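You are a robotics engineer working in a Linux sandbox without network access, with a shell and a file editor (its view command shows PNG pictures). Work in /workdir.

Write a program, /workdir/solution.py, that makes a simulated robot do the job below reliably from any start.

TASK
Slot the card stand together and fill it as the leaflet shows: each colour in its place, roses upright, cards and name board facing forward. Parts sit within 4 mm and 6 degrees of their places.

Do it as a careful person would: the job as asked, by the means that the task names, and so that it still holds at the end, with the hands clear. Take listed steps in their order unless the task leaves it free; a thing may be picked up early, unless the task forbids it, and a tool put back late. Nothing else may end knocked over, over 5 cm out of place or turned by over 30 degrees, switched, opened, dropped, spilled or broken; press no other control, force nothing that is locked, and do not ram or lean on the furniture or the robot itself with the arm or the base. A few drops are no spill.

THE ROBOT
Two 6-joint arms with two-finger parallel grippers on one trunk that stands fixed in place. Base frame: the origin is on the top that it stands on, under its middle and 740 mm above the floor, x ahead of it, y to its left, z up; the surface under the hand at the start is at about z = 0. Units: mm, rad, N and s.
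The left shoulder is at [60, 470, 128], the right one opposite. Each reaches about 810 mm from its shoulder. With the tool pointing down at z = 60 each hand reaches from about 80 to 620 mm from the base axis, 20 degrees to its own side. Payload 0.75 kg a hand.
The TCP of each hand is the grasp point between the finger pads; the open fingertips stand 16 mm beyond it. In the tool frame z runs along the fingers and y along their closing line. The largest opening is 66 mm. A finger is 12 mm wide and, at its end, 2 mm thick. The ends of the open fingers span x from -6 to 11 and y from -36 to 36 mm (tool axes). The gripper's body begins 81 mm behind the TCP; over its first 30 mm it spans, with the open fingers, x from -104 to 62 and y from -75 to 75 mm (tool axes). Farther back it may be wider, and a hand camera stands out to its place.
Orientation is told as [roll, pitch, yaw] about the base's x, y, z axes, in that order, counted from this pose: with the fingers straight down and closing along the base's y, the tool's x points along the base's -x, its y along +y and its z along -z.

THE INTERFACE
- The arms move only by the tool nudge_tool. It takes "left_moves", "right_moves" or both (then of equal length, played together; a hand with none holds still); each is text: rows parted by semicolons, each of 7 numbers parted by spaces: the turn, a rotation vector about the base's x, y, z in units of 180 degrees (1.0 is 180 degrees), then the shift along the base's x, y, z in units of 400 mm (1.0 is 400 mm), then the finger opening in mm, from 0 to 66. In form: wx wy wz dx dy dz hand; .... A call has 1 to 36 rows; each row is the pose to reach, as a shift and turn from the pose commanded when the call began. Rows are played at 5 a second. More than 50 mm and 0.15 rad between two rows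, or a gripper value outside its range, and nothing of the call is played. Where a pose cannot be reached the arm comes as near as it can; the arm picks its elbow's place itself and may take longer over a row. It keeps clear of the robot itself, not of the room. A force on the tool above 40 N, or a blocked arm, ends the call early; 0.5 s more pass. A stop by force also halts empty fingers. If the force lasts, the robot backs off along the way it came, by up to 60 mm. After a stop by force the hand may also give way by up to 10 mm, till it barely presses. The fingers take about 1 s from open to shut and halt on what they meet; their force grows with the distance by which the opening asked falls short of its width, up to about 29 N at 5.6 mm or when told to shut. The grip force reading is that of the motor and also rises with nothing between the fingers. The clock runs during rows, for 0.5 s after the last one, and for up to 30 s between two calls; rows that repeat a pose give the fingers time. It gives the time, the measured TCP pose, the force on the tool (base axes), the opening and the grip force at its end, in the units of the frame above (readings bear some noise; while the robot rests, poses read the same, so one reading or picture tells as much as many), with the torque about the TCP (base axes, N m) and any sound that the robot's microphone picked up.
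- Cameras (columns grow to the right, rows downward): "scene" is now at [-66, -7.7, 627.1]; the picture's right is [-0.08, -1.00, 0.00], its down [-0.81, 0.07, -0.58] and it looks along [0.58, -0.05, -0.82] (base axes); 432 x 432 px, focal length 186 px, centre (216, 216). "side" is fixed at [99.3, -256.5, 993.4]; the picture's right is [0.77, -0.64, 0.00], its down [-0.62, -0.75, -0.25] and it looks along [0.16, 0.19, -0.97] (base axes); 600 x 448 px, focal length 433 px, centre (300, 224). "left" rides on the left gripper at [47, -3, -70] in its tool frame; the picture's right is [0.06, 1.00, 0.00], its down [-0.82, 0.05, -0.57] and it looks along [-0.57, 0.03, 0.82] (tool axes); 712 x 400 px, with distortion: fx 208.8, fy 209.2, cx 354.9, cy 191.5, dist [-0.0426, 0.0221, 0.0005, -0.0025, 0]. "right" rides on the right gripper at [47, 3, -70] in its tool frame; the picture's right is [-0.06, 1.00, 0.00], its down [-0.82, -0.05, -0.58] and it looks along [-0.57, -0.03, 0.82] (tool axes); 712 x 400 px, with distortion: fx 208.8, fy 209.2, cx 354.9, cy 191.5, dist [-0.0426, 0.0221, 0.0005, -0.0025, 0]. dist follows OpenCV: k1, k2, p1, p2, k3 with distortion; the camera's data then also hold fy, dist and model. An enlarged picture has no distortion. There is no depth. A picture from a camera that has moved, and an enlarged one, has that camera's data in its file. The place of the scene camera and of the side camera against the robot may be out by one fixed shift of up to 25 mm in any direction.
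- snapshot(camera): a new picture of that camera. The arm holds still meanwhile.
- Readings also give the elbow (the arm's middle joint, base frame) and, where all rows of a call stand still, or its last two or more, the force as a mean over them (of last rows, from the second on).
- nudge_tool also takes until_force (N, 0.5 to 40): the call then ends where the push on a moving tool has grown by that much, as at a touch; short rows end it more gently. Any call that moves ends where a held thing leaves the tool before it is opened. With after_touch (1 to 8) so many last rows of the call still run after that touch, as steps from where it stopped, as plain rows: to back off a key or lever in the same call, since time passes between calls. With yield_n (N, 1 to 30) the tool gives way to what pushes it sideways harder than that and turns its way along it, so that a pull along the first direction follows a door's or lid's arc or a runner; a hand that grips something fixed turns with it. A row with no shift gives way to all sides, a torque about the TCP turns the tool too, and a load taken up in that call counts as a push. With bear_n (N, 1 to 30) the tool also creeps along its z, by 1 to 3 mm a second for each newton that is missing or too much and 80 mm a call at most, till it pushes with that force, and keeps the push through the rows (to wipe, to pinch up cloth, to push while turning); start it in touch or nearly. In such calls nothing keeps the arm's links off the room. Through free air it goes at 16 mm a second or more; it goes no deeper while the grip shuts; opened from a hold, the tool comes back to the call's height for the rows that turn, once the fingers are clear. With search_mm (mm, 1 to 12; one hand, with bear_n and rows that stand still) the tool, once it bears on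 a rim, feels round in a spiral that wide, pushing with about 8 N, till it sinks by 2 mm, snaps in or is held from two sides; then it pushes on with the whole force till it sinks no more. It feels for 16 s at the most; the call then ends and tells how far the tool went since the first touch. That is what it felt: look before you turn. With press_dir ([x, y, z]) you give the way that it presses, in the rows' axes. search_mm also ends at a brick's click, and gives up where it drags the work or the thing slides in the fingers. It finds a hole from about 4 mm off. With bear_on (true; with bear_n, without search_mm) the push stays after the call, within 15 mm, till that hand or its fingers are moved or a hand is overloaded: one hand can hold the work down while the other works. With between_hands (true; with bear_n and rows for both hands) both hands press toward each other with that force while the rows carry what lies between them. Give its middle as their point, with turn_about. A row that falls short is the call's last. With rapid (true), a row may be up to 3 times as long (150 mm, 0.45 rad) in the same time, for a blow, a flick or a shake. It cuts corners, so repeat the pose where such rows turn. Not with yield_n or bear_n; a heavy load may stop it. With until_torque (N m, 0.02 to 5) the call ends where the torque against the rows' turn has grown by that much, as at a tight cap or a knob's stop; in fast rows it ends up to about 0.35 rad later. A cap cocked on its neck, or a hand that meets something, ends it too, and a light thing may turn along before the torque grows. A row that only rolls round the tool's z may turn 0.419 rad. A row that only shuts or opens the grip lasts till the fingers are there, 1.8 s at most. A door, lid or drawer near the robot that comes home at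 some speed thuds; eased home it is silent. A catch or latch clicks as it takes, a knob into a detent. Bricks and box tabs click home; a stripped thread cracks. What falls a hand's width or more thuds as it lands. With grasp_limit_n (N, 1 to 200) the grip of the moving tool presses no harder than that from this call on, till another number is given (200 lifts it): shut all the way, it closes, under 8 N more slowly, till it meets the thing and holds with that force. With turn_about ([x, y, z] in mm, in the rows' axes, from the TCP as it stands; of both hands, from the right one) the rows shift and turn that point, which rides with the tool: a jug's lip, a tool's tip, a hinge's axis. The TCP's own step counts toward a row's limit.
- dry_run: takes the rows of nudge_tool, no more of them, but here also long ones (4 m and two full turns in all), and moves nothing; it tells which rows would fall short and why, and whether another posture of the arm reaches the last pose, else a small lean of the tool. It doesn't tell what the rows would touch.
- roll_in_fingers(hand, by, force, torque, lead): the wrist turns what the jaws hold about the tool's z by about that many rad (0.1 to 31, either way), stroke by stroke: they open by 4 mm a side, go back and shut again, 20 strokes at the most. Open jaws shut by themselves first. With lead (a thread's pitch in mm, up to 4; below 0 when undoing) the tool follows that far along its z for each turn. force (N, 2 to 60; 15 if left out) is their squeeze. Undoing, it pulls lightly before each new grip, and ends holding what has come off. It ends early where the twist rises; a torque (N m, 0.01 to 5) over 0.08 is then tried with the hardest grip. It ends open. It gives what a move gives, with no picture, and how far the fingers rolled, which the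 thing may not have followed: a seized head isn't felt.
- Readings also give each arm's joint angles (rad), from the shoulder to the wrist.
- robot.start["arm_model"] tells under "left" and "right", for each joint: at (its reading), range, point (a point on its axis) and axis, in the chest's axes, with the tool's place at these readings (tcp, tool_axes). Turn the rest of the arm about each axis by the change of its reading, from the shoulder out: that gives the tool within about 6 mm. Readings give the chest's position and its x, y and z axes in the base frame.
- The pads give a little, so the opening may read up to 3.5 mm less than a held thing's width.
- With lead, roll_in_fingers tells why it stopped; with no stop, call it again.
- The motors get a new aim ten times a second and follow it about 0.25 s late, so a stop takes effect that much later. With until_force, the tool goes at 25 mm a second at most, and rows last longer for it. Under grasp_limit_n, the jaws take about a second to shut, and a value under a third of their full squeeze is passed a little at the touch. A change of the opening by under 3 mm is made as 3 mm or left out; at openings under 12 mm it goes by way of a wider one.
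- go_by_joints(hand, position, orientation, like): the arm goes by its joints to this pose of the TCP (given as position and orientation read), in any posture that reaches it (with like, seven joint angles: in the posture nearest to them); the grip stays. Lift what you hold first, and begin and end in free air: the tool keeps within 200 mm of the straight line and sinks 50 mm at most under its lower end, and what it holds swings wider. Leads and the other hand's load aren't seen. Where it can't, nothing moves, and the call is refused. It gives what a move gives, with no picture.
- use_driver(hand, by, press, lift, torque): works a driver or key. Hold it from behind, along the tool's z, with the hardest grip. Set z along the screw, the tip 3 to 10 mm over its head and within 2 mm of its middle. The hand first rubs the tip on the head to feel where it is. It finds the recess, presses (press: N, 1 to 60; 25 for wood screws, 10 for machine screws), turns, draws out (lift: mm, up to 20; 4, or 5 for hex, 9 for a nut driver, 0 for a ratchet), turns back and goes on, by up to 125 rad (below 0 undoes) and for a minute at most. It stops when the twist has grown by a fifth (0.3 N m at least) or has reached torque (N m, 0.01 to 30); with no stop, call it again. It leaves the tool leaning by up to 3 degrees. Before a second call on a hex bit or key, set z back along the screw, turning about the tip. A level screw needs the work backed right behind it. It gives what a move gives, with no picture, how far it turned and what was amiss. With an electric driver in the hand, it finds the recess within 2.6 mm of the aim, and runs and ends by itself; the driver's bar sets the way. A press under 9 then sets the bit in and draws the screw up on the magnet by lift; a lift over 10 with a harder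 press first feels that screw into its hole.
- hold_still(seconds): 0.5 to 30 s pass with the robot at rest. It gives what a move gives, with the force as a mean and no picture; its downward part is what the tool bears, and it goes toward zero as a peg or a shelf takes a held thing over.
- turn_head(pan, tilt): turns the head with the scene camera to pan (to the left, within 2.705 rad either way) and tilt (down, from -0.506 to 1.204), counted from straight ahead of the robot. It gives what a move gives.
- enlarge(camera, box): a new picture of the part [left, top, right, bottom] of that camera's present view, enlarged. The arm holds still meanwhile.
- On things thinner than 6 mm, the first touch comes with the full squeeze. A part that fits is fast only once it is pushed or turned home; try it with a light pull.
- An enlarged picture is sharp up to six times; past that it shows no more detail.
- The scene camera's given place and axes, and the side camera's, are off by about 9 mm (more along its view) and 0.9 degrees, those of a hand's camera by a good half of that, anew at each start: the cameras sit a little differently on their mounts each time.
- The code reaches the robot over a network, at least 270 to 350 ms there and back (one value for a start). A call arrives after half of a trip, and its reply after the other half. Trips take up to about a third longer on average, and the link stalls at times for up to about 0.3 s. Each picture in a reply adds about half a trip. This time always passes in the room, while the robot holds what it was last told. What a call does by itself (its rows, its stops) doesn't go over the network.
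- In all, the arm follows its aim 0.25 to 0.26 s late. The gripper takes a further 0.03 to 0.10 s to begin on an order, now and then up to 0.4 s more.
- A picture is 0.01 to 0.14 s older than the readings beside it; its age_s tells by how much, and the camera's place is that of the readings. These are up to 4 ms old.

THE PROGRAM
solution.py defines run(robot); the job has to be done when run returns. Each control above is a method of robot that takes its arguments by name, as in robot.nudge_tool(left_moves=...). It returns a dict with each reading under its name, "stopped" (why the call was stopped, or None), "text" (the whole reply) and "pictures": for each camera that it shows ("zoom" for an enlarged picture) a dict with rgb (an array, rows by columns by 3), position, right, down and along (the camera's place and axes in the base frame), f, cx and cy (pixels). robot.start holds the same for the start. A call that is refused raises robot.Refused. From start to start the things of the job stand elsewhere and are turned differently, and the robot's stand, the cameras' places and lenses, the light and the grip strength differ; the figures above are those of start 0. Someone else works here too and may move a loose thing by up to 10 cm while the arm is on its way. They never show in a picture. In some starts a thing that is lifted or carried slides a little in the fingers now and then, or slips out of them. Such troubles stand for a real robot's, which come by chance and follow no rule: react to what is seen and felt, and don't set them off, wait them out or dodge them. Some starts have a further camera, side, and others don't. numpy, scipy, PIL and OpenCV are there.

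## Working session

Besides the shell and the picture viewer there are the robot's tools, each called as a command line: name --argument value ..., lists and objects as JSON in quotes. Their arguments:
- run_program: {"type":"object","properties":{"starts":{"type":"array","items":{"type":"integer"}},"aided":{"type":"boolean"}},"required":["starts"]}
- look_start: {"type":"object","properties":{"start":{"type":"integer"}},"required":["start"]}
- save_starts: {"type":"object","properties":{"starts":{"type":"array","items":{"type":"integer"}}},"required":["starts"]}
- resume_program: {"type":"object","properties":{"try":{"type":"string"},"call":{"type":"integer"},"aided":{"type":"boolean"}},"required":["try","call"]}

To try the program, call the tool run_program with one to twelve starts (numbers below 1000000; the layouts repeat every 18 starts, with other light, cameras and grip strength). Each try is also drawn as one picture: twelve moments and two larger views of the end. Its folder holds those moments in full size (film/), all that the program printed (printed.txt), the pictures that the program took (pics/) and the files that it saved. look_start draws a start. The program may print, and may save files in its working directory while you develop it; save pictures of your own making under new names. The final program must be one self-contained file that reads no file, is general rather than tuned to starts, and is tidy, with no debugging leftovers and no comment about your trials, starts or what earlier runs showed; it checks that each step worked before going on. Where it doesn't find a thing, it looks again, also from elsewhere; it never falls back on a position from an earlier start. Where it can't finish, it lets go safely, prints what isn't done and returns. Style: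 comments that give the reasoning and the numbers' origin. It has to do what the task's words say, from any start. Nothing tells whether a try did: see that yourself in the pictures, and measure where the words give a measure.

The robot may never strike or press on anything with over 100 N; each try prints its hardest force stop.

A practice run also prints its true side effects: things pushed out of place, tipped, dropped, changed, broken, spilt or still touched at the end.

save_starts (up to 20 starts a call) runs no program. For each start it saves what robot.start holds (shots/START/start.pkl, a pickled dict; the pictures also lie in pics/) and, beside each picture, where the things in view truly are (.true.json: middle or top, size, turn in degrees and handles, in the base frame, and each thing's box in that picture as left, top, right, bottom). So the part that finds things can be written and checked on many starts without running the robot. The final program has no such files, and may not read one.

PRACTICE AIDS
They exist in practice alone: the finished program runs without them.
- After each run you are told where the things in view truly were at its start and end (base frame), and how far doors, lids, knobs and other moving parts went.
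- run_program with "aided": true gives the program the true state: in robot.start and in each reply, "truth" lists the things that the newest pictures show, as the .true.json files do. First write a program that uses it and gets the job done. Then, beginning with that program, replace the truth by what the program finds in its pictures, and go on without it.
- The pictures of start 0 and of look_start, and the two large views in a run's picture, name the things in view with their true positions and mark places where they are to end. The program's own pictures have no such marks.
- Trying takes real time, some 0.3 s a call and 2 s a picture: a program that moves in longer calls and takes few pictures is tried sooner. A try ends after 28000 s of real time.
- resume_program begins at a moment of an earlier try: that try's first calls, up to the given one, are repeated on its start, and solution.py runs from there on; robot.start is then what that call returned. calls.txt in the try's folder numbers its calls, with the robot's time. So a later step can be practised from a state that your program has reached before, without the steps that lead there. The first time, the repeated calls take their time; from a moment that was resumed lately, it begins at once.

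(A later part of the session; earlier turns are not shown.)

View /workdir/pics/side_0.png

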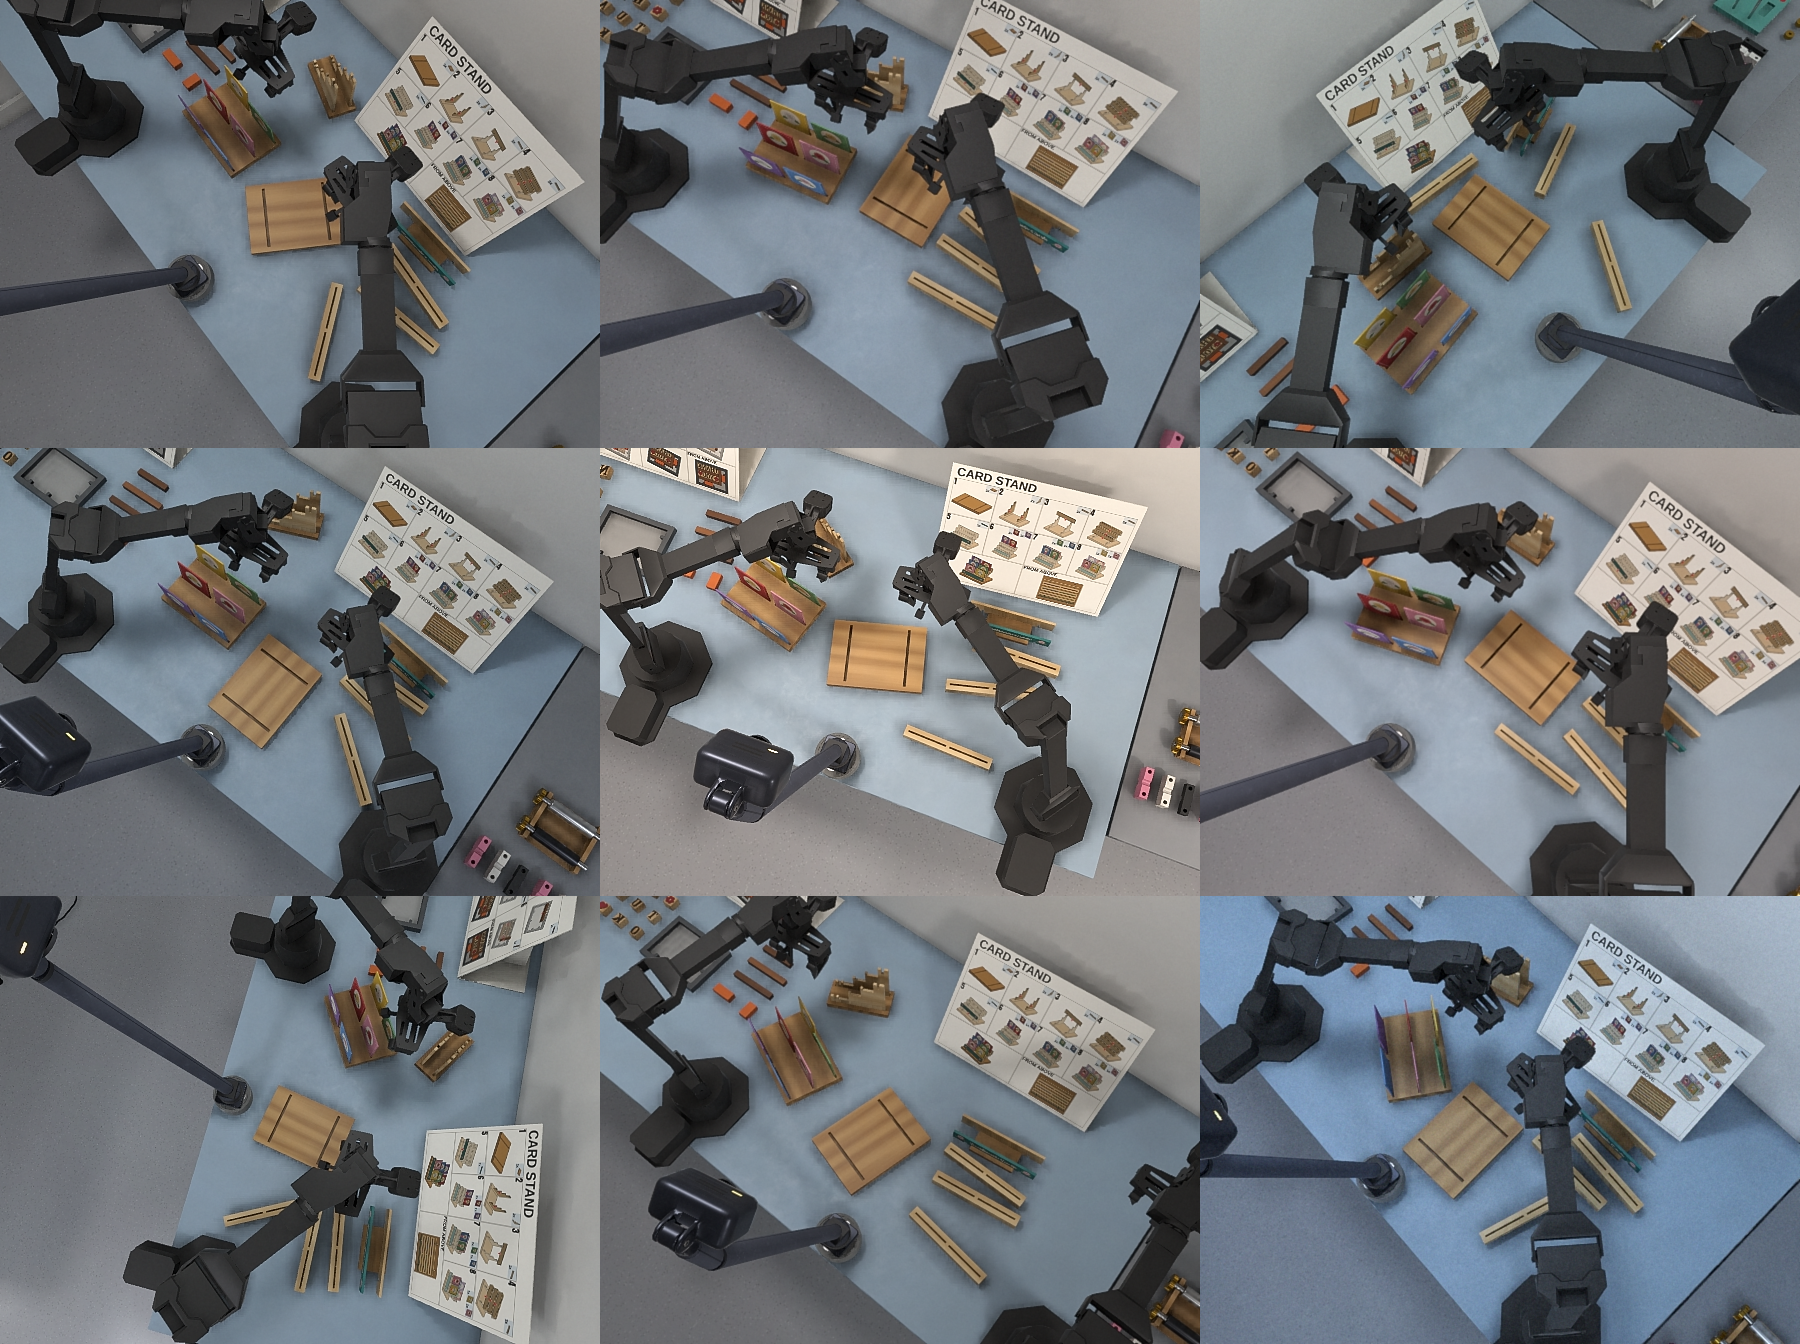

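View /workdir/pics/scene_0.png

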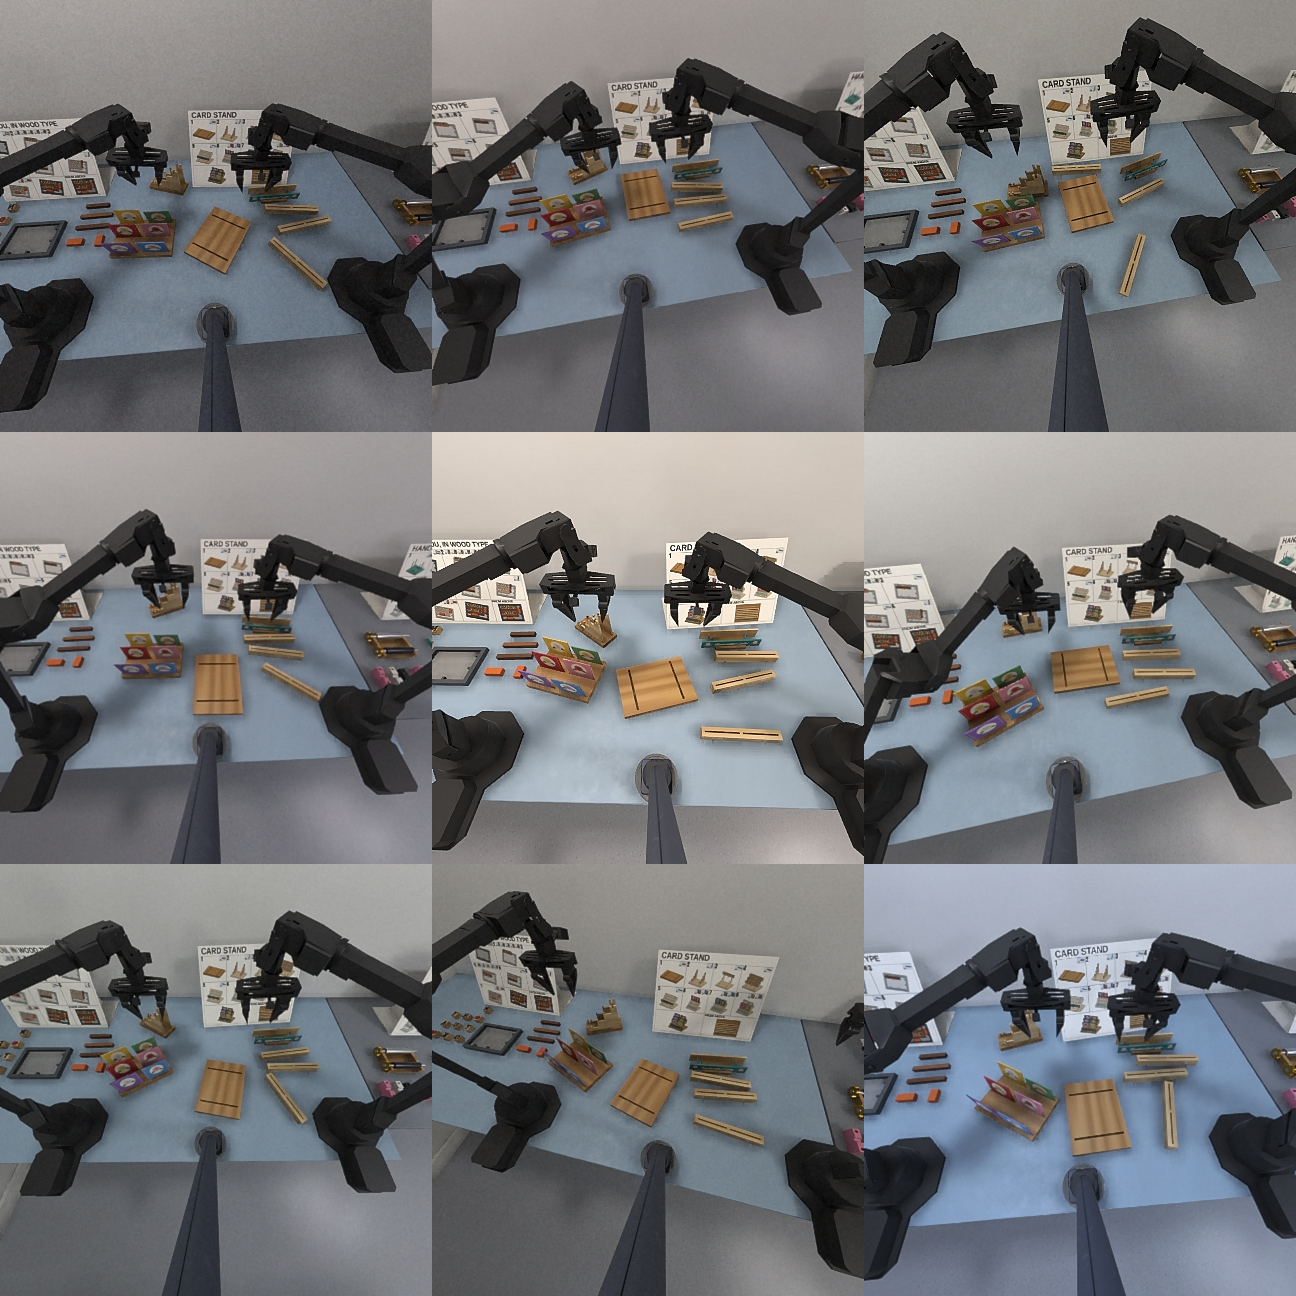

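```bash
cd /workdir && cat > solution.py <<'EOF'
import numpy as np, cv2, pickle
def run(robot):
    s=robot.start
    print(s.keys())
    print(s.get('truth'))
    L=np.array(s['left_position']);R=np.array(s['right_position'])
    def rows(d,n=12):
        return ';'.join('0 0 0 %f %f %f 66'%tuple(d*(i+1)/n/400) for i in range(n))
    r=robot.nudge_tool(left_moves=rows(np.array([300,520,330])-L),right_moves=rows(np.array([300,-520,330])-R))
    print(r['text']); print(r.keys(), r['pictures'].keys())
    r=robot.snapshot(camera='scene'); print(r['text'])
    r=robot.enlarge(camera='scene',box=[185,105,295,195]); print(r['text']); print({k:(v if k!='rgb' else v.shape) for k,v in r['pictures']['zoom'].items()})
    r=robot.enlarge(camera='scene',box=[185,115,245,175])
    r=robot.enlarge(camera='scene',box=[230,115,290,175])
    r=robot.enlarge(camera='scene',box=[100,200,180,280])
    r=robot.enlarge(camera='scene',box=[135,145,205,215])
    r=robot.enlarge(camera='scene',box=[180,200,260,280])
    r=robot.enlarge(camera='scene',box=[240,170,340,300])
    r=robot.enlarge(camera='side',box=[350,10,590,260])
    r=robot.enlarge(camera='side',box=[380,20,500,140])
    r=robot.enlarge(camera='side',box=[460,100,580,220])
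    r=robot.enlarge(camera='side',box=[355,80,475,200])
    r=robot.enlarge(camera='side',box=[410,140,530,260])
    print(r['text'])
EOF
```

```text
(no output)
```

run_program --starts '[0]' --aided true

```text
start 0: the program ran to its end; ended at 9 s after 14 calls; force stops 0; side effects: none; picture: runs/003_start0/film.png
truly, at the start (base frame, mm): card stand base middle [277.0, -34.0, 10.0], turned -33.0 degrees; stepped side panel middle [539.0, 177.0, 64.0], turned 160.0 degrees; stepped side panel middle [580.0, 161.0, 64.0], turned 160.0 degrees; card ledge middle [160.0, -278.0, 15.0], turned -145.0 degrees; card ledge middle [299.0, -355.0, 15.0], turned -81.0 degrees; card ledge middle [376.0, -329.0, 15.0], turned -97.0 degrees; name board middle [440.0, -278.0, 21.0], turned -89.0 degrees; back rail middle [482.0, -278.0, 25.0], turned -89.0 degrees; greeting card middle [294.0, 184.0, 50.0], turned -93.0 degrees; greeting card middle [359.0, 289.0, 50.0], turned -93.0 degrees; greeting card middle [229.0, 187.0, 50.0], turned -93.0 degrees; greeting card middle [349.0, 181.0, 50.0], turned -93.0 degrees; greeting card middle [234.0, 295.0, 50.0], turned -93.0 degrees; greeting card middle [299.0, 292.0, 50.0], turned -93.0 degrees; wide slotted block middle [294.0, 238.0, 10.0], turned -93.0 degrees; short slotted block middle [559.0, 169.0, 8.0], turned -110.0 degrees
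truly, at the end (base frame, mm): card stand base middle [277.0, -34.0, 10.0], turned -33.0 degrees; stepped side panel middle [539.0, 177.0, 64.0], turned 160.0 degrees; stepped side panel middle [580.0, 161.0, 64.0], turned 160.0 degrees; card ledge middle [160.0, -278.0, 15.0], turned -145.0 degrees; card ledge middle [299.0, -355.0, 15.0], turned -81.0 degrees; card ledge middle [376.0, -329.0, 15.0], turned -97.0 degrees; name board middle [440.0, -278.0, 21.0], turned -89.0 degrees; back rail middle [482.0, -278.0, 25.0], turned -89.0 degrees; greeting card middle [294.0, 184.0, 50.0], turned -93.0 degrees; greeting card middle [359.0, 289.0, 50.0], turned -93.0 degrees; greeting card middle [229.0, 187.0, 50.0], turned -93.0 degrees; greeting card middle [349.0, 181.0, 50.0], turned -93.0 degrees; greeting card middle [234.0, 295.0, 50.0], turned -93.0 degrees; greeting card middle [299.0, 292.0, 50.0], turned -93.0 degrees; long locking wedge middle [294.0, 485.0, 11.0], turned -90.0 degrees; long spacing bar middle [359.0, 445.0, 8.0], turned -88.0 degrees
9.0, 187.0, 50.0], 'size': [90.0, 3.0, 90.0], 'yaw': -93.0, 'tilt': 3, 'foot_top_z': [5.0, 95.0]}, {'name': 'greeting card', 'centre': [349.0, 181.0, 50.0], 'size': [90.0, 3.0, 90.0], 'yaw': -93.0, 'tilt': 3, 'foot_top_z': [5.0, 95.0]}, {'name': 'greeting card', 'centre': [234.0, 295.0, 50.0], 'size': [90.0, 3.0, 90.0], 'yaw': -93.0, 'tilt': 3, 'foot_top_z': [5.0, 95.0]}, {'name': 'greeting card', 'centre': [299.0, 292.0, 50.0], 'size': [90.0, 3.0, 90.0], 'yaw': -93.0, 'tilt': 3, 'foot_top_z': [5.0, 95.0]}, {'name': 'wide slotted block', 'centre': [294.0, 238.0, 10.0], 'size': [212.0, 148.0, 20.0], 'yaw': -93.0, 'tilt': 0, 'foot_top_z': [0.0, 20.0]}, {'name': 'short slotted block', 'centre': [559.0, 169.0, 8.0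], 'size': [160.0, 72.0, 16.0], 'yaw': -110.0, 'tilt': 0, 'foot_top_z': [0.0, 16.0]}]
time: 3.1
left_position: [301.1, 518.1, 330.4]
left_orientation: [-0.005, 0.021, -0.003]
left_force: [-0.2, 0.4, -3.2]
left_torque: [-0.01, -0.1, -0.03]
left_width: 66.0
left_grip_force: 0.1
left_joint angles: [-0.197, -0.305, 0.0, 1.543, 0.0, 1.925, -0.202]
left_elbow: [27.0, 462.9, 431.9]
right_position: [298.1, -517.8, 331.8]
right_orientation: [0.005, 0.014, 0.001]
right_force: [-3.8, 0.4, -2.6]
right_torque: [0.01, -0.09, -0.01]
right_width: 66.0
right_grip_force: 0.0
right_joint angles: [-0.199, -0.318, 0.0, 1.548, 0.002, 1.925, -0.202]
right_elbow: [24.0, -463.1, 432.2]
left joints allow a turn about the tool's z of: [2.793, -3.142]
right joints allow a turn about the tool's z of: [3.142, -2.793]
chest position: [-0.2, -0.0, 127.9]
chest axes: [[1.0, 0.0, 0.0], [0.0, 1.0, 0.0], [0.0, 0.0, 1.0]]
head pan, tilt: [-0.08, 0.955]
dict_keys(['stopped', 'text', 'time', 'left_position', 'left_orientation', 'left_force', 'left_torque', 'left_width', 'left_grip_force', 'left_joint angles', 'left_elbow', 'right_position', 'right_orientation', 'right_force', 'right_torque', 'right_width', 'right_grip_force', 'right_joint angles', 'right_elbow', "left joints allow a turn about the tool's z of", "right joints allow a turn about the tool's z of", 'chest position', 'chest axes', 'head pan, tilt', 'truth', 'pictures']) dict_keys([])
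taken
3.93 times; it has an f, cx and cy of its own
{'position': array([-66. ,  -7.7, 627.1]), 'right': array([-0.081 , -0.9967,  0.    ]), 'down': array([-0.8133,  0.0661, -0.578 ]), 'along': array([ 0.5761, -0.0468, -0.816 ]), 'f': 730.1, 'cx': 121.7, 'cy': 475.2, 'age_s': 0.04, 'rgb': (432, 432, 3)}
3.73 times; it has an f, cx and cy of its own
```

```bash
cd /workdir && ls -R runs/003_start0 | head -80; cat runs/003_start0/calls.txt; python3 -c "
from PIL import Image
import glob
for f in sorted(glob.glob('runs/003_start0/pics/*.png')): print(f, Image.open(f).size)
"
```

```text
runs/003_start0:
calls.txt
film
film.png
pics
printed.txt
solution.py

runs/003_start0/film:
00_0s.png
01_0s.png
02_3s.png
03_3s.png
04_3s.png
05_3s.png
06_9s.png
07_9s.png
08_9s.png
09_9s.png
10_9s.png
11_9s.png

runs/003_start0/pics:
000_left.json
000_left.png
000_right.json
000_right.png
000_scene.json
000_scene.png
000_side.json
000_side.png
002_scene.json
002_scene.png
003_zoom.json
003_zoom.png
004_zoom.json
004_zoom.png
005_zoom.json
005_zoom.png
006_zoom.json
006_zoom.png
007_zoom.json
007_zoom.png
008_zoom.json
008_zoom.png
009_zoom.json
009_zoom.png
010_zoom.json
010_zoom.png
011_zoom.json
011_zoom.png
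012_zoom.json
012_zoom.png
013_zoom.json
013_zoom.png
015_zoom.json
015_zoom.png
1 3.1 s nudge_tool
2 3.5 s snapshot
3 3.9 s enlarge
4 4.4 s enlarge
5 4.8 s enlarge
6 5.3 s enlarge
7 5.7 s enlarge
8 6.2 s enlarge
9 6.6 s enlarge
10 7.1 s enlarge
11 7.5 s enlarge
12 8.1 s enlarge
13 8.6 s enlarge
14 9.0 s enlarge
runs/003_start0/pics/000_left.png (712, 400)
runs/003_start0/pics/000_right.png (712, 400)
runs/003_start0/pics/000_scene.png (432, 432)
runs/003_start0/pics/000_side.png (600, 448)
runs/003_start0/pics/002_scene.png (432, 432)
runs/003_start0/pics/003_zoom.png (432, 432)
runs/003_start0/pics/004_zoom.png (432, 432)
runs/003_start0/pics/005_zoom.png (432, 432)
runs/003_start0/pics/006_zoom.png (432, 432)
runs/003_start0/pics/007_zoom.png (432, 432)
runs/003_start0/pics/008_zoom.png (432, 432)
runs/003_start0/pics/009_zoom.png (432, 432)
runs/003_start0/pics/010_zoom.png (600, 448)
runs/003_start0/pics/011_zoom.png (600, 448)
runs/003_start0/pics/012_zoom.png (600, 448)
runs/003_start0/pics/013_zoom.png (600, 448)
runs/003_start0/pics/015_zoom.png (600, 448)
```

View /workdir/runs/003_start0/film.png

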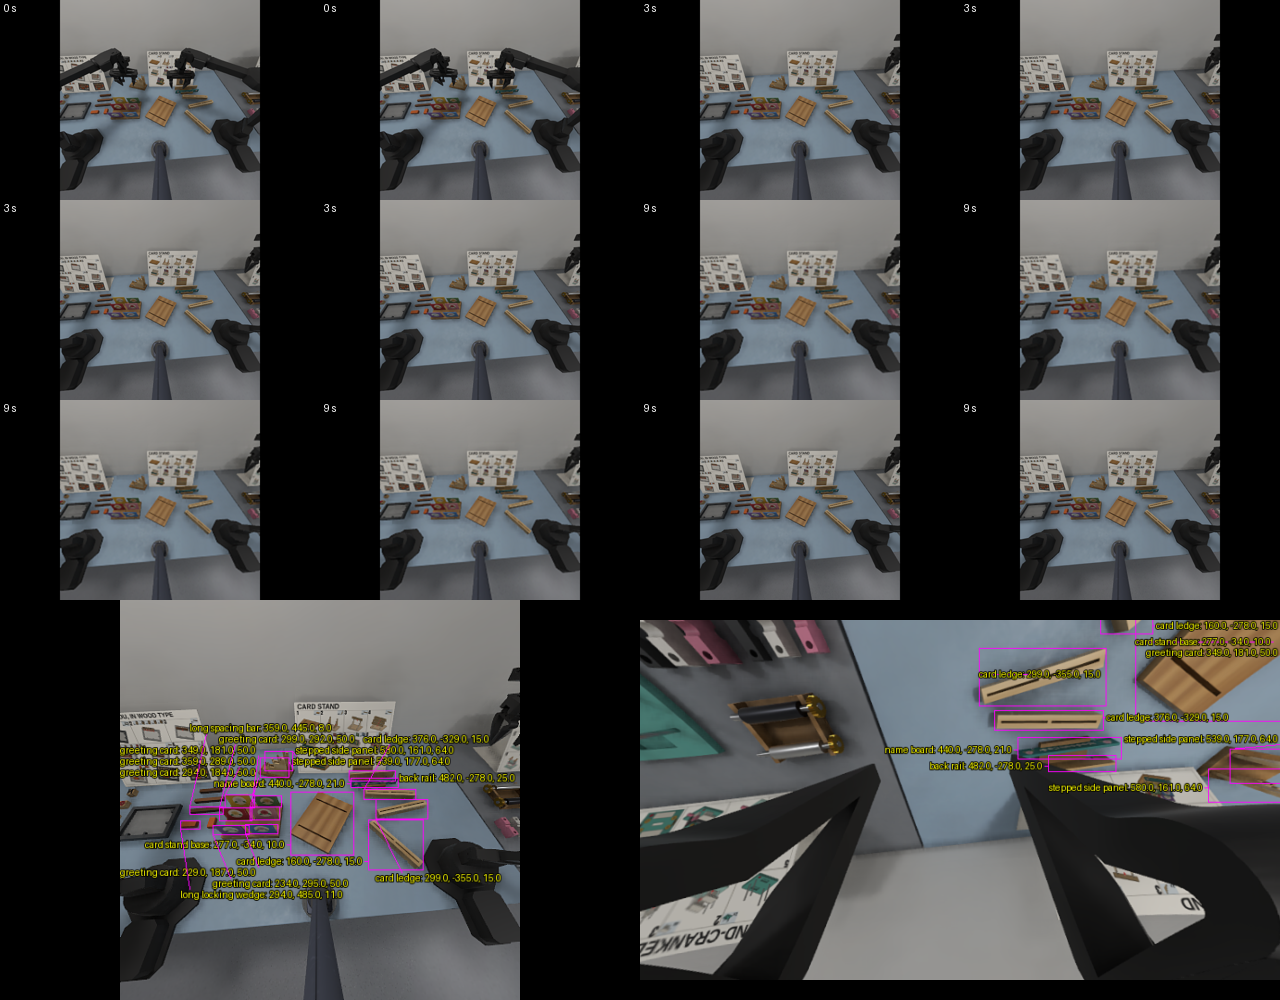

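```bash
cd /workdir && cat > mont.py <<'EOF'
import sys
from PIL import Image, ImageDraw
def mont(files,out,cols=3,scale=1.0,label=True):
    ims=[Image.open(f).convert('RGB') for f in files]
    ims=[i.resize((int(i.width*scale),int(i.height*scale)),Image.LANCZOS) for i in ims]
    w=max(i.width for i in ims);h=max(i.height for i in ims)
    rows=(len(ims)+cols-1)//cols
    W=Image.new('RGB',(w*cols,h*rows))
    d=ImageDraw.Draw(W)
    for k,i in enumerate(ims):
        W.paste(i,((k%cols)*w,(k//cols)*h))
        if label: d.text(((k%cols)*w+3,(k//cols)*h+3),files[k].split('/')[-1],fill=(255,255,0))
    W.save(out)
if __name__=='__main__':
    mont(sys.argv[4:],sys.argv[1],int(sys.argv[2]),float(sys.argv[3]))
EOF
P=runs/003_start0/pics; python3 mont.py pics/a.png 2 1.5 $P/011_zoom.png $P/012_zoom.png $P/013_zoom.png $P/015_zoom.png;  python3 mont.py pics/b.png 3 1.4 $P/003_zoom.png $P/004_zoom.png $P/006_zoom.png $P/007_zoom.png $P/008_zoom.png $P/009_zoom.png
```

```text
(no output)
```

View /workdir/pics/a.png

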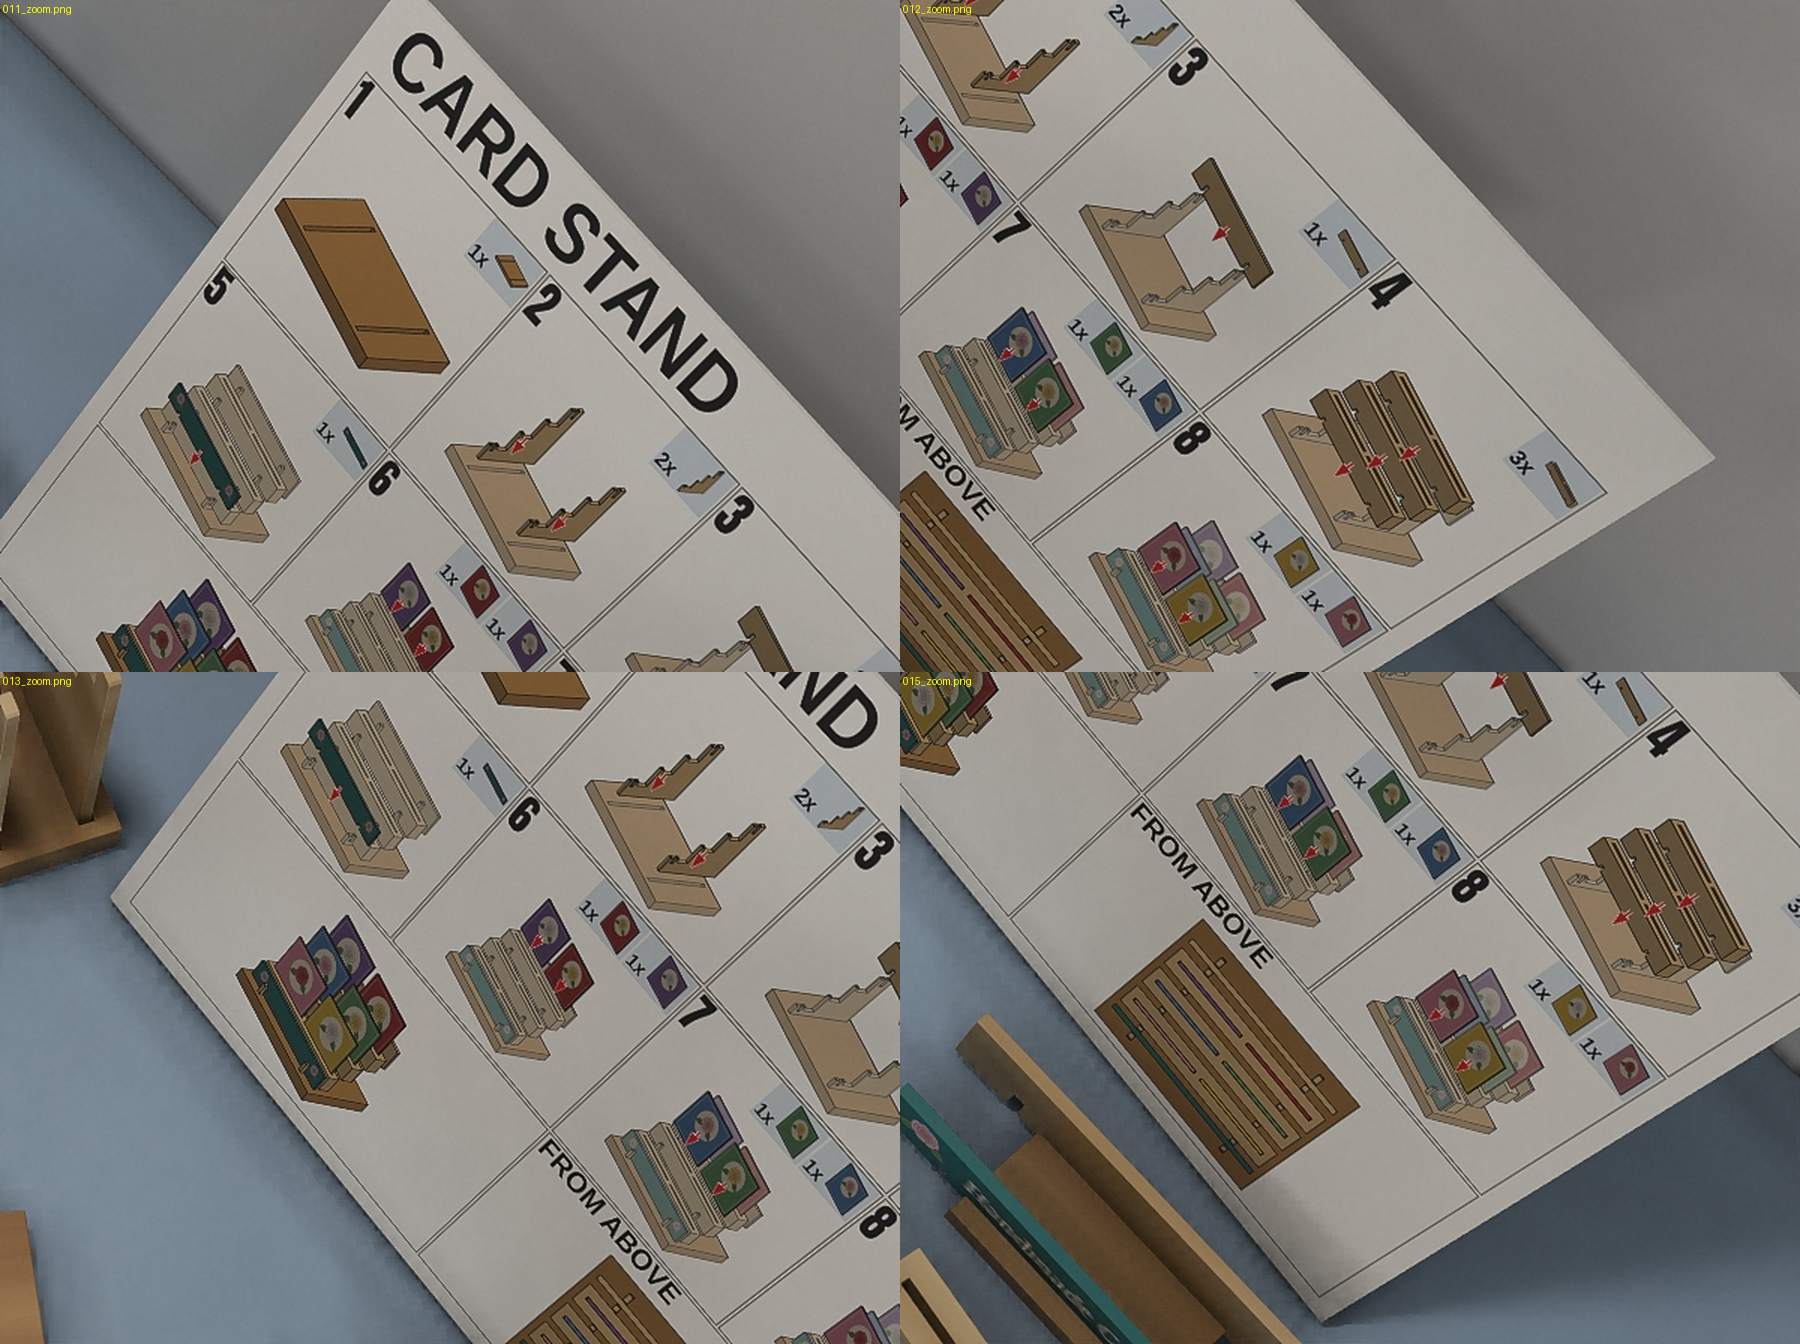

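View /workdir/pics/b.png

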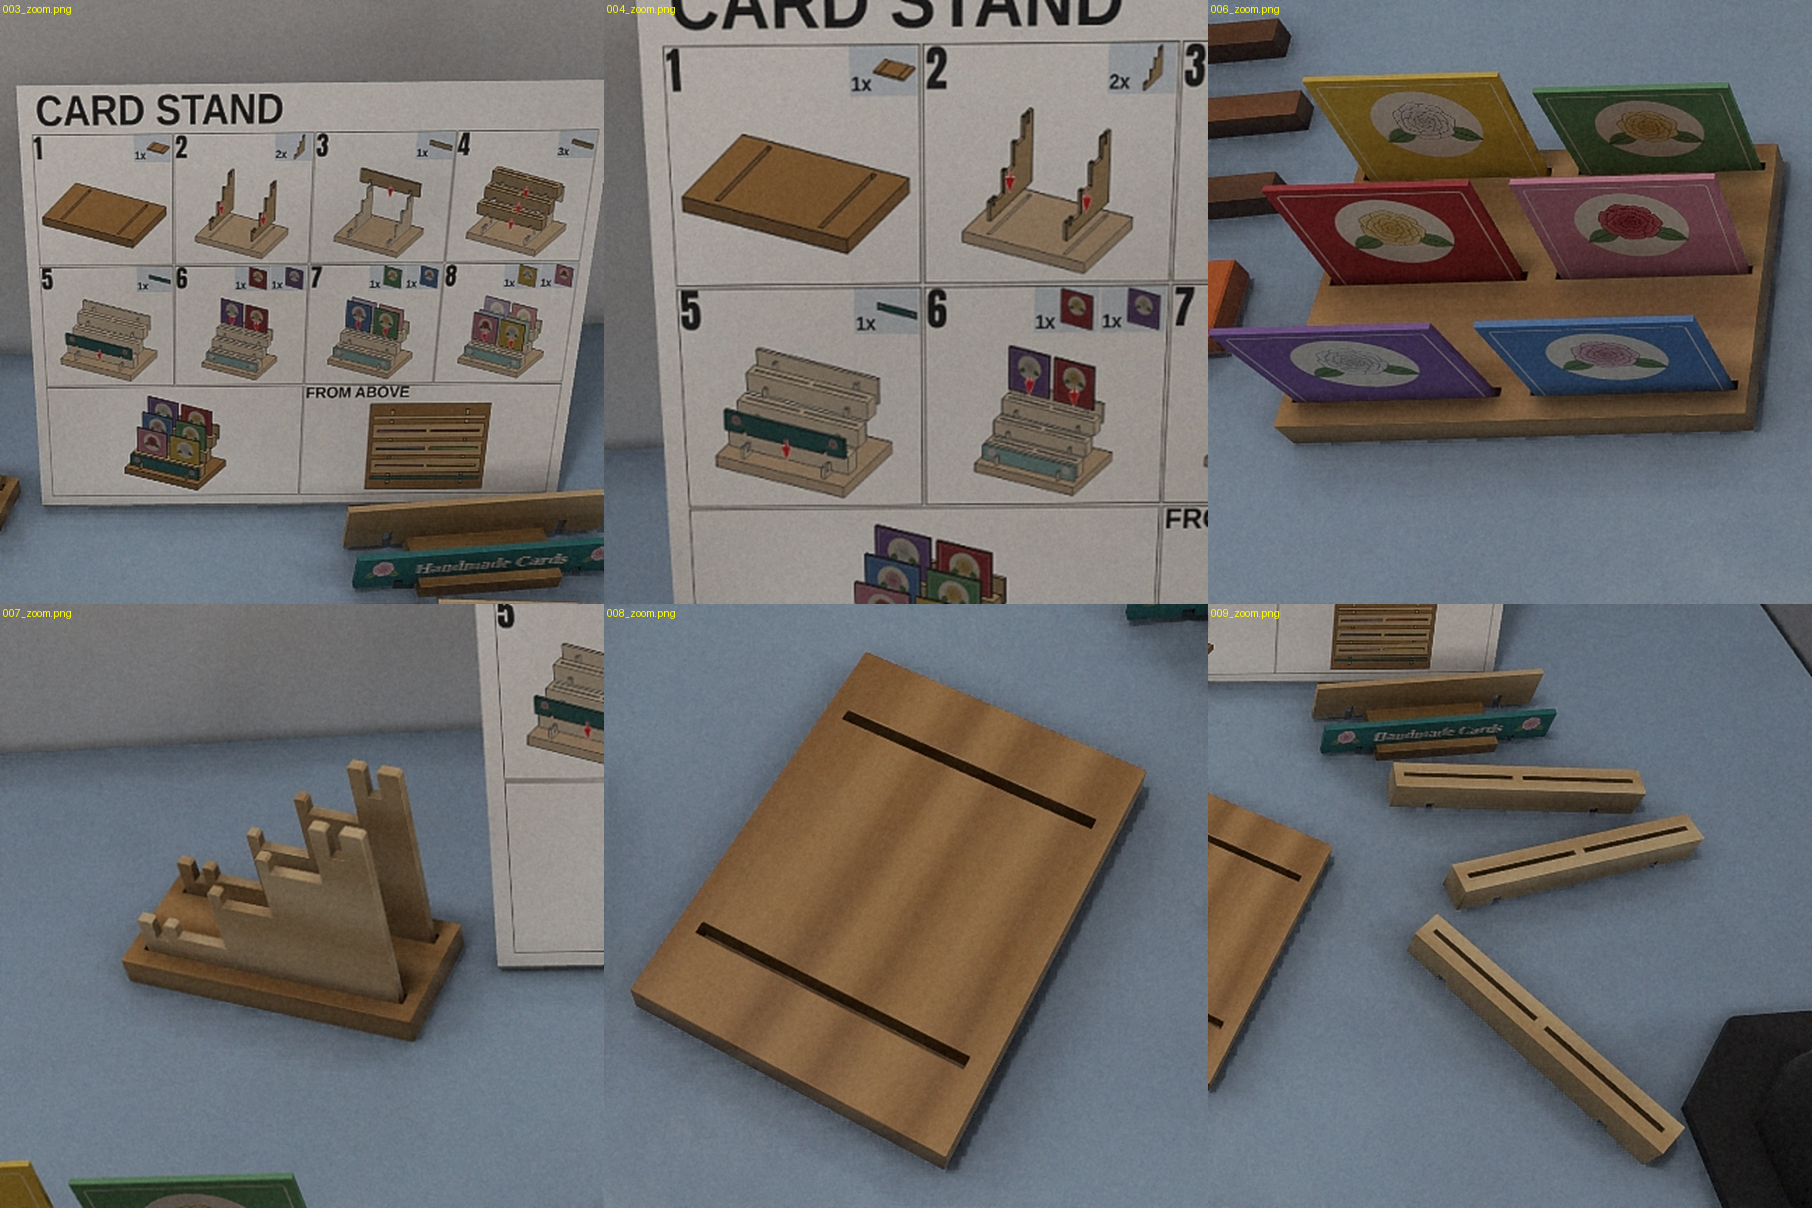

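```bash
cd /workdir && df -h . | tail -1 && mkdir -p dev && cat > dev/x_common.py <<'EOF'
import numpy as np, cv2, pickle, time, os
from scipy.spatial.transform import Rotation as Rot
R0=np.diag([-1.,1,-1])
def rotv(v): return Rot.from_rotvec(v).as_matrix()
def logr(R): return Rot.from_matrix(R).as_rotvec()
def T(R,p):
    M=np.eye(4);M[:3,:3]=R;M[:3,3]=p;return M
class Rec:
    def __init__(s,robot):
        s.r=robot;s.log=[];s.last=robot.start;s.add('start',{},robot.start)
        s.cmd={h:s.pose(h) for h in('left','right')};s.w={'left':66,'right':66}
    def add(s,n,k,r):
        d=dict(r);d['pictures']={c:{a:(b if a!='rgb' else cv2.imencode('.png',b)[1]) for a,b in p.items()} for c,p in r.get('pictures',{}).items()}
        s.log.append((n,k,d,time.time()))
        if 'left_position' in r: s.last=r
    def call(s,n,**k):
        r=getattr(s.r,n)(**k);s.add(n,k,r);return r
    def save(s): pickle.dump(s.log,open('log.pkl','wb'))
    def pose(s,h): return T(Rot.from_euler('xyz',s.last[h+'_orientation']).as_matrix()@R0,s.last[h+'_position'])
    def go(s,h,M,w=None,step=30,hold=0,**k):
        if w is not None: s.w[h]=w
        C=s.cmd[h];v=logr(M[:3,:3]@C[:3,:3].T);d=M[:3,3]-C[:3,3]
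        n=int(max(1,np.ceil(np.linalg.norm(d)/step),np.ceil(np.linalg.norm(v)/0.14)))
        rows=['%.6f %.6f %.6f %.6f %.6f %.6f %.1f'%(*(v*min(i+1,n)/n/np.pi),*(d*min(i+1,n)/n/400),s.w[h]) for i in range(n+hold)]
        r=s.call('nudge_tool',**{h+'_moves':';'.join(rows)},**k);s.cmd[h]=M.copy()
        if r['stopped']: print('STOP',r['text'][:300])
        return r
    def err(s,h):
        P=s.pose(h);C=s.cmd[h]
        return np.r_[P[:3,3]-C[:3,3],np.degrees(logr(P[:3,:3]@C[:3,:3].T))].round(2)
def tool(p,yaw=0,pitch=0,roll=0):
    return T(Rot.from_euler('xyz',[roll,pitch,yaw],degrees=True).as_matrix()@R0,p)
def view(target,yaw,elev,dist,off=14):
    # camera sees the target 'off' degrees from the tool's z; elev: angle of the view from straight down
    M=tool([0,0,0],yaw,-(elev-off));R=M[:3,:3]
    d=R@np.array([-np.sin(np.radians(off)),0,np.cos(np.radians(off))])
    M[:3,3]=np.array(target)-d*dist-R@np.array([47,0,-70]);return M
EOF
cat > dev/x1.py <<'EOF'
def run(robot):
    s=Rec(robot);t0=time.time()
    print(os.getcwd(),os.cpu_count())
    def shots(h,zoom=True):
        s.call('snapshot',camera=h)
        if zoom: s.call('enlarge',camera=h,box=[200,20,512,195])
    s.go('right',tool([300,-520,330]));s.go('left',tool([300,520,330]))
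    for cam,box in [('scene',[134,145,206,217]),('scene',[180,205,256,281]),('scene',[240,165,312,237]),('scene',[262,225,334,297]),('scene',[100,200,180,280]),('side',[285,52,385,127]),('side',[235,172,350,258]),('side',[378,200,488,282]),('side',[260,280,400,385])]:
        s.call('enlarge',camera=cam,box=box)
    print('t',time.time()-t0)
    for tg,yaw,el,d in [([539,177,60],-20,55,230),([539,177,60],-45,45,220),([539,177,60],-5,35,220),([294,238,50],-10,45,260),([277,-34,19],-60,35,260),([277,-34,19],-90,25,200)]:
        M=view(tg,yaw,el,d);print(M[:3,3].round());s.go('left',M);print(s.err('left'));shots('left')
    s.go('left',tool([300,350,330]))
    for tg,yaw,el,d in [([277,-34,19],60,30,220),([160,-278,15],125,60,200),([160,-278,15],125,25,180),([160,-278,15],35,35,220),([299,-355,15],10,55,200),([460,-278,20],0,45,200),([460,-278,20],30,25,200),([460,-278,20],90,35,250)]:
        M=view(tg,yaw,el,d);print(M[:3,3].round());s.go('right',M);print(s.err('right'));shots('right')
    print('t',time.time()-t0)
    M=tool([280,-60,150],60);s.go('right',M);print('at',s.err('right'))
    for i in range(2):
        s.call('hold_still',seconds=1);print('hold',s.err('right'))
    for ax in range(3):
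        for d in [0.5]*6+[-0.5]*8+[2,2,-2,-2]:
            M=M.copy();M[ax,3]+=d;s.go('right',M);print(ax,d,s.pose('right')[:3,3],s.err('right'),s.last['right_force'])
    print('t',time.time()-t0)
    s.save()
EOF
cat dev/x_common.py dev/x1.py > solution.py
```

```text
/dev/vda        252G  1.5G   80G   2% /
```

run_program --starts '[0]' --aided true

```text
start 0: the program ran to its end; ended at 126 s after 111 calls; force stops 0; side effects: none; picture: runs/004_start0/film.png
truly, at the start (base frame, mm): card stand base middle [277.0, -34.0, 10.0], turned -33.0 degrees; stepped side panel middle [539.0, 177.0, 64.0], turned 160.0 degrees; stepped side panel middle [580.0, 161.0, 64.0], turned 160.0 degrees; card ledge middle [160.0, -278.0, 15.0], turned -145.0 degrees; card ledge middle [299.0, -355.0, 15.0], turned -81.0 degrees; card ledge middle [376.0, -329.0, 15.0], turned -97.0 degrees; name board middle [440.0, -278.0, 21.0], turned -89.0 degrees; back rail middle [482.0, -278.0, 25.0], turned -89.0 degrees; greeting card middle [294.0, 184.0, 50.0], turned -93.0 degrees; greeting card middle [359.0, 289.0, 50.0], turned -93.0 degrees; greeting card middle [229.0, 187.0, 50.0], turned -93.0 degrees; greeting card middle [349.0, 181.0, 50.0], turned -93.0 degrees; greeting card middle [234.0, 295.0, 50.0], turned -93.0 degrees; greeting card middle [299.0, 292.0, 50.0], turned -93.0 degrees; wide slotted block middle [294.0, 238.0, 10.0], turned -93.0 degrees; short slotted block middle [559.0, 169.0, 8.0], turned -110.0 degrees
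truly, at the end (base frame, mm): card stand base middle [277.0, -34.0, 10.0], turned -33.0 degrees; stepped side panel middle [539.0, 177.0, 64.0], turned 160.0 degrees; stepped side panel middle [580.0, 161.0, 64.0], turned 160.0 degrees; card ledge middle [160.0, -278.0, 15.0], turned -145.0 degrees; card ledge middle [299.0, -355.0, 15.0], turned -81.0 degrees; card ledge middle [376.0, -329.0, 15.0], turned -97.0 degrees; name board middle [440.0, -278.0, 21.0], turned -89.0 degrees; back rail middle [482.0, -278.0, 25.0], turned -89.0 degrees; greeting card middle [294.0, 184.0, 50.0], turned -93.0 degrees; greeting card middle [359.0, 289.0, 50.0], turned -93.0 degrees; greeting card middle [229.0, 187.0, 50.0], turned -93.0 degrees; greeting card middle [349.0, 181.0, 50.0], turned -93.0 degrees; greeting card middle [234.0, 295.0, 50.0], turned -93.0 degrees; greeting card middle [299.0, 292.0, 50.0], turned -93.0 degrees; low slotted block middle [461.0, -278.0, 7.0], turned -89.0 degrees; short locking wedge middle [294.0, 400.0, 11.0], turned -90.0 degrees
 0.1   0.18  0.89 -0.07] [-3.2, -6.5, -2.3]
1 -0.5 [279.3 -59.9 150.1] [ 0.3  -2.4   0.1   0.18  0.89 -0.07] [-2.6, -5.3, -2.0]
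1 -0.5 [279.3 -59.8 150.1] [ 0.3  -1.8   0.1   0.18  0.89 -0.07] [0.0, -1.3, 0.5]
1 -0.5 [279.3 -59.8 150. ] [ 0.3  -1.3   0.    0.18  0.89 -0.07] [-0.3, -0.7, 0.7]
1 -0.5 [279.3 -59.7 149.9] [ 0.3  -0.7  -0.1   0.18  0.89 -0.07] [0.9, 2.7, 1.9]
1 -0.5 [279.3 -59.8 149.8] [ 0.3  -0.3  -0.2   0.18  0.89 -0.07] [1.4, 3.2, 2.1]
1 -0.5 [279.1 -60.1 148.5] [ 0.1  -0.1  -1.5   0.11  0.99 -0.13] [1.6, 4.3, 2.3]
1 -0.5 [279.  -60.2 148.4] [ 0.    0.3  -1.6   0.11  0.99 -0.13] [2.3, 5.1, 1.1]
1 -0.5 [278.3 -61.5 146.6] [-0.7  -0.5  -3.4  -0.14  1.14 -0.07] [2.9, 5.9, 1.5]
1 2 [278.3 -61.5 146.6] [-0.7  -2.5  -3.4  -0.14  1.14 -0.07] [-2.5, -4.7, -2.0]
1 2 [278.5 -60.  149.2] [-0.5  -3.   -0.8   0.11  0.99 -0.13] [-2.6, -5.3, -2.3]
1 -2 [278.5 -59.9 149.2] [-0.5  -0.9  -0.8   0.11  0.99 -0.13] [1.1, 2.5, 1.9]
1 -2 [278.1 -60.6 147.8] [-0.9   0.4  -2.2  -0.09  1.11 -0.13] [2.6, 5.1, 1.5]
2 0.5 [278.1 -60.7 147.7] [-0.9   0.3  -2.8  -0.04  1.08 -0.02] [2.0, 3.3, 1.0]
2 0.5 [278.4 -60.9 147.7] [-0.6   0.1  -3.3  -0.07  1.03 -0.07] [1.4, 1.9, -0.6]
2 0.5 [278.5 -61.  147.7] [-0.5   0.   -3.8  -0.07  1.03 -0.07] [1.1, 2.4, -0.3]
2 0.5 [278.  -61.6 147.6] [-1.   -0.6  -4.4  -0.23  1.2  -0.13] [-0.7, -0.5, -1.7]
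2 0.5 [278.  -61.6 147.8] [-1.   -0.6  -4.7  -0.14  1.14 -0.13] [-0.2, -0.7, -2.2]
2 0.5 [278.1 -61.5 148. ] [-0.9  -0.5  -5.   -0.14  1.14 -0.13] [-0.8, -0.5, -1.2]
2 -0.5 [278.1 -61.5 148.1] [-0.9  -0.5  -4.4  -0.14  1.14 -0.13] [0.0, -0.5, -1.3]
2 -0.5 [278.3 -61.7 148.2] [-0.7  -0.7  -3.8  -0.14  1.14 -0.13] [-0.2, 0.9, -0.8]
2 -0.5 [278.3 -61.8 148.3] [-0.7  -0.8  -3.2  -0.14  1.14 -0.13] [0.9, 1.2, -0.6]
2 -0.5 [278.3 -61.8 148.4] [-0.7  -0.8  -2.6  -0.14  1.14 -0.13] [1.0, 3.0, 1.1]
2 -0.5 [278.3 -61.8 148.3] [-0.7  -0.8  -2.2  -0.14  1.14 -0.13] [1.5, 2.7, 1.1]
2 -0.5 [278.6 -61.3 148.3] [-0.4  -0.3  -1.7   0.01  1.05 -0.13] [1.4, 4.3, 1.2]
2 -0.5 [278.6 -61.4 148.2] [-0.4  -0.4  -1.3   0.01  1.05 -0.13] [1.8, 3.9, 1.1]
2 -0.5 [278.6 -61.5 148.1] [-0.4  -0.5  -0.9   0.01  1.05 -0.13] [2.0, 3.9, 1.8]
2 2 [278.5 -61.6 148.1] [-0.5  -0.6  -2.9   0.01  1.05 -0.13] [1.1, 3.1, 0.0]
2 2 [278.3 -62.1 148.3] [-0.7  -1.1  -4.7  -0.23  1.2  -0.13] [-0.5, -1.2, -1.5]
2 -2 [278.4 -61.8 148.4] [-0.6  -0.8  -2.6  -0.14  1.14 -0.13] [2.5, 4.4, 1.1]
2 -2 [278.6 -61.4 148. ] [-0.4  -0.4  -1.    0.11  0.99 -0.13] [2.0, 3.7, 2.3]
t 136.38456082344055
```

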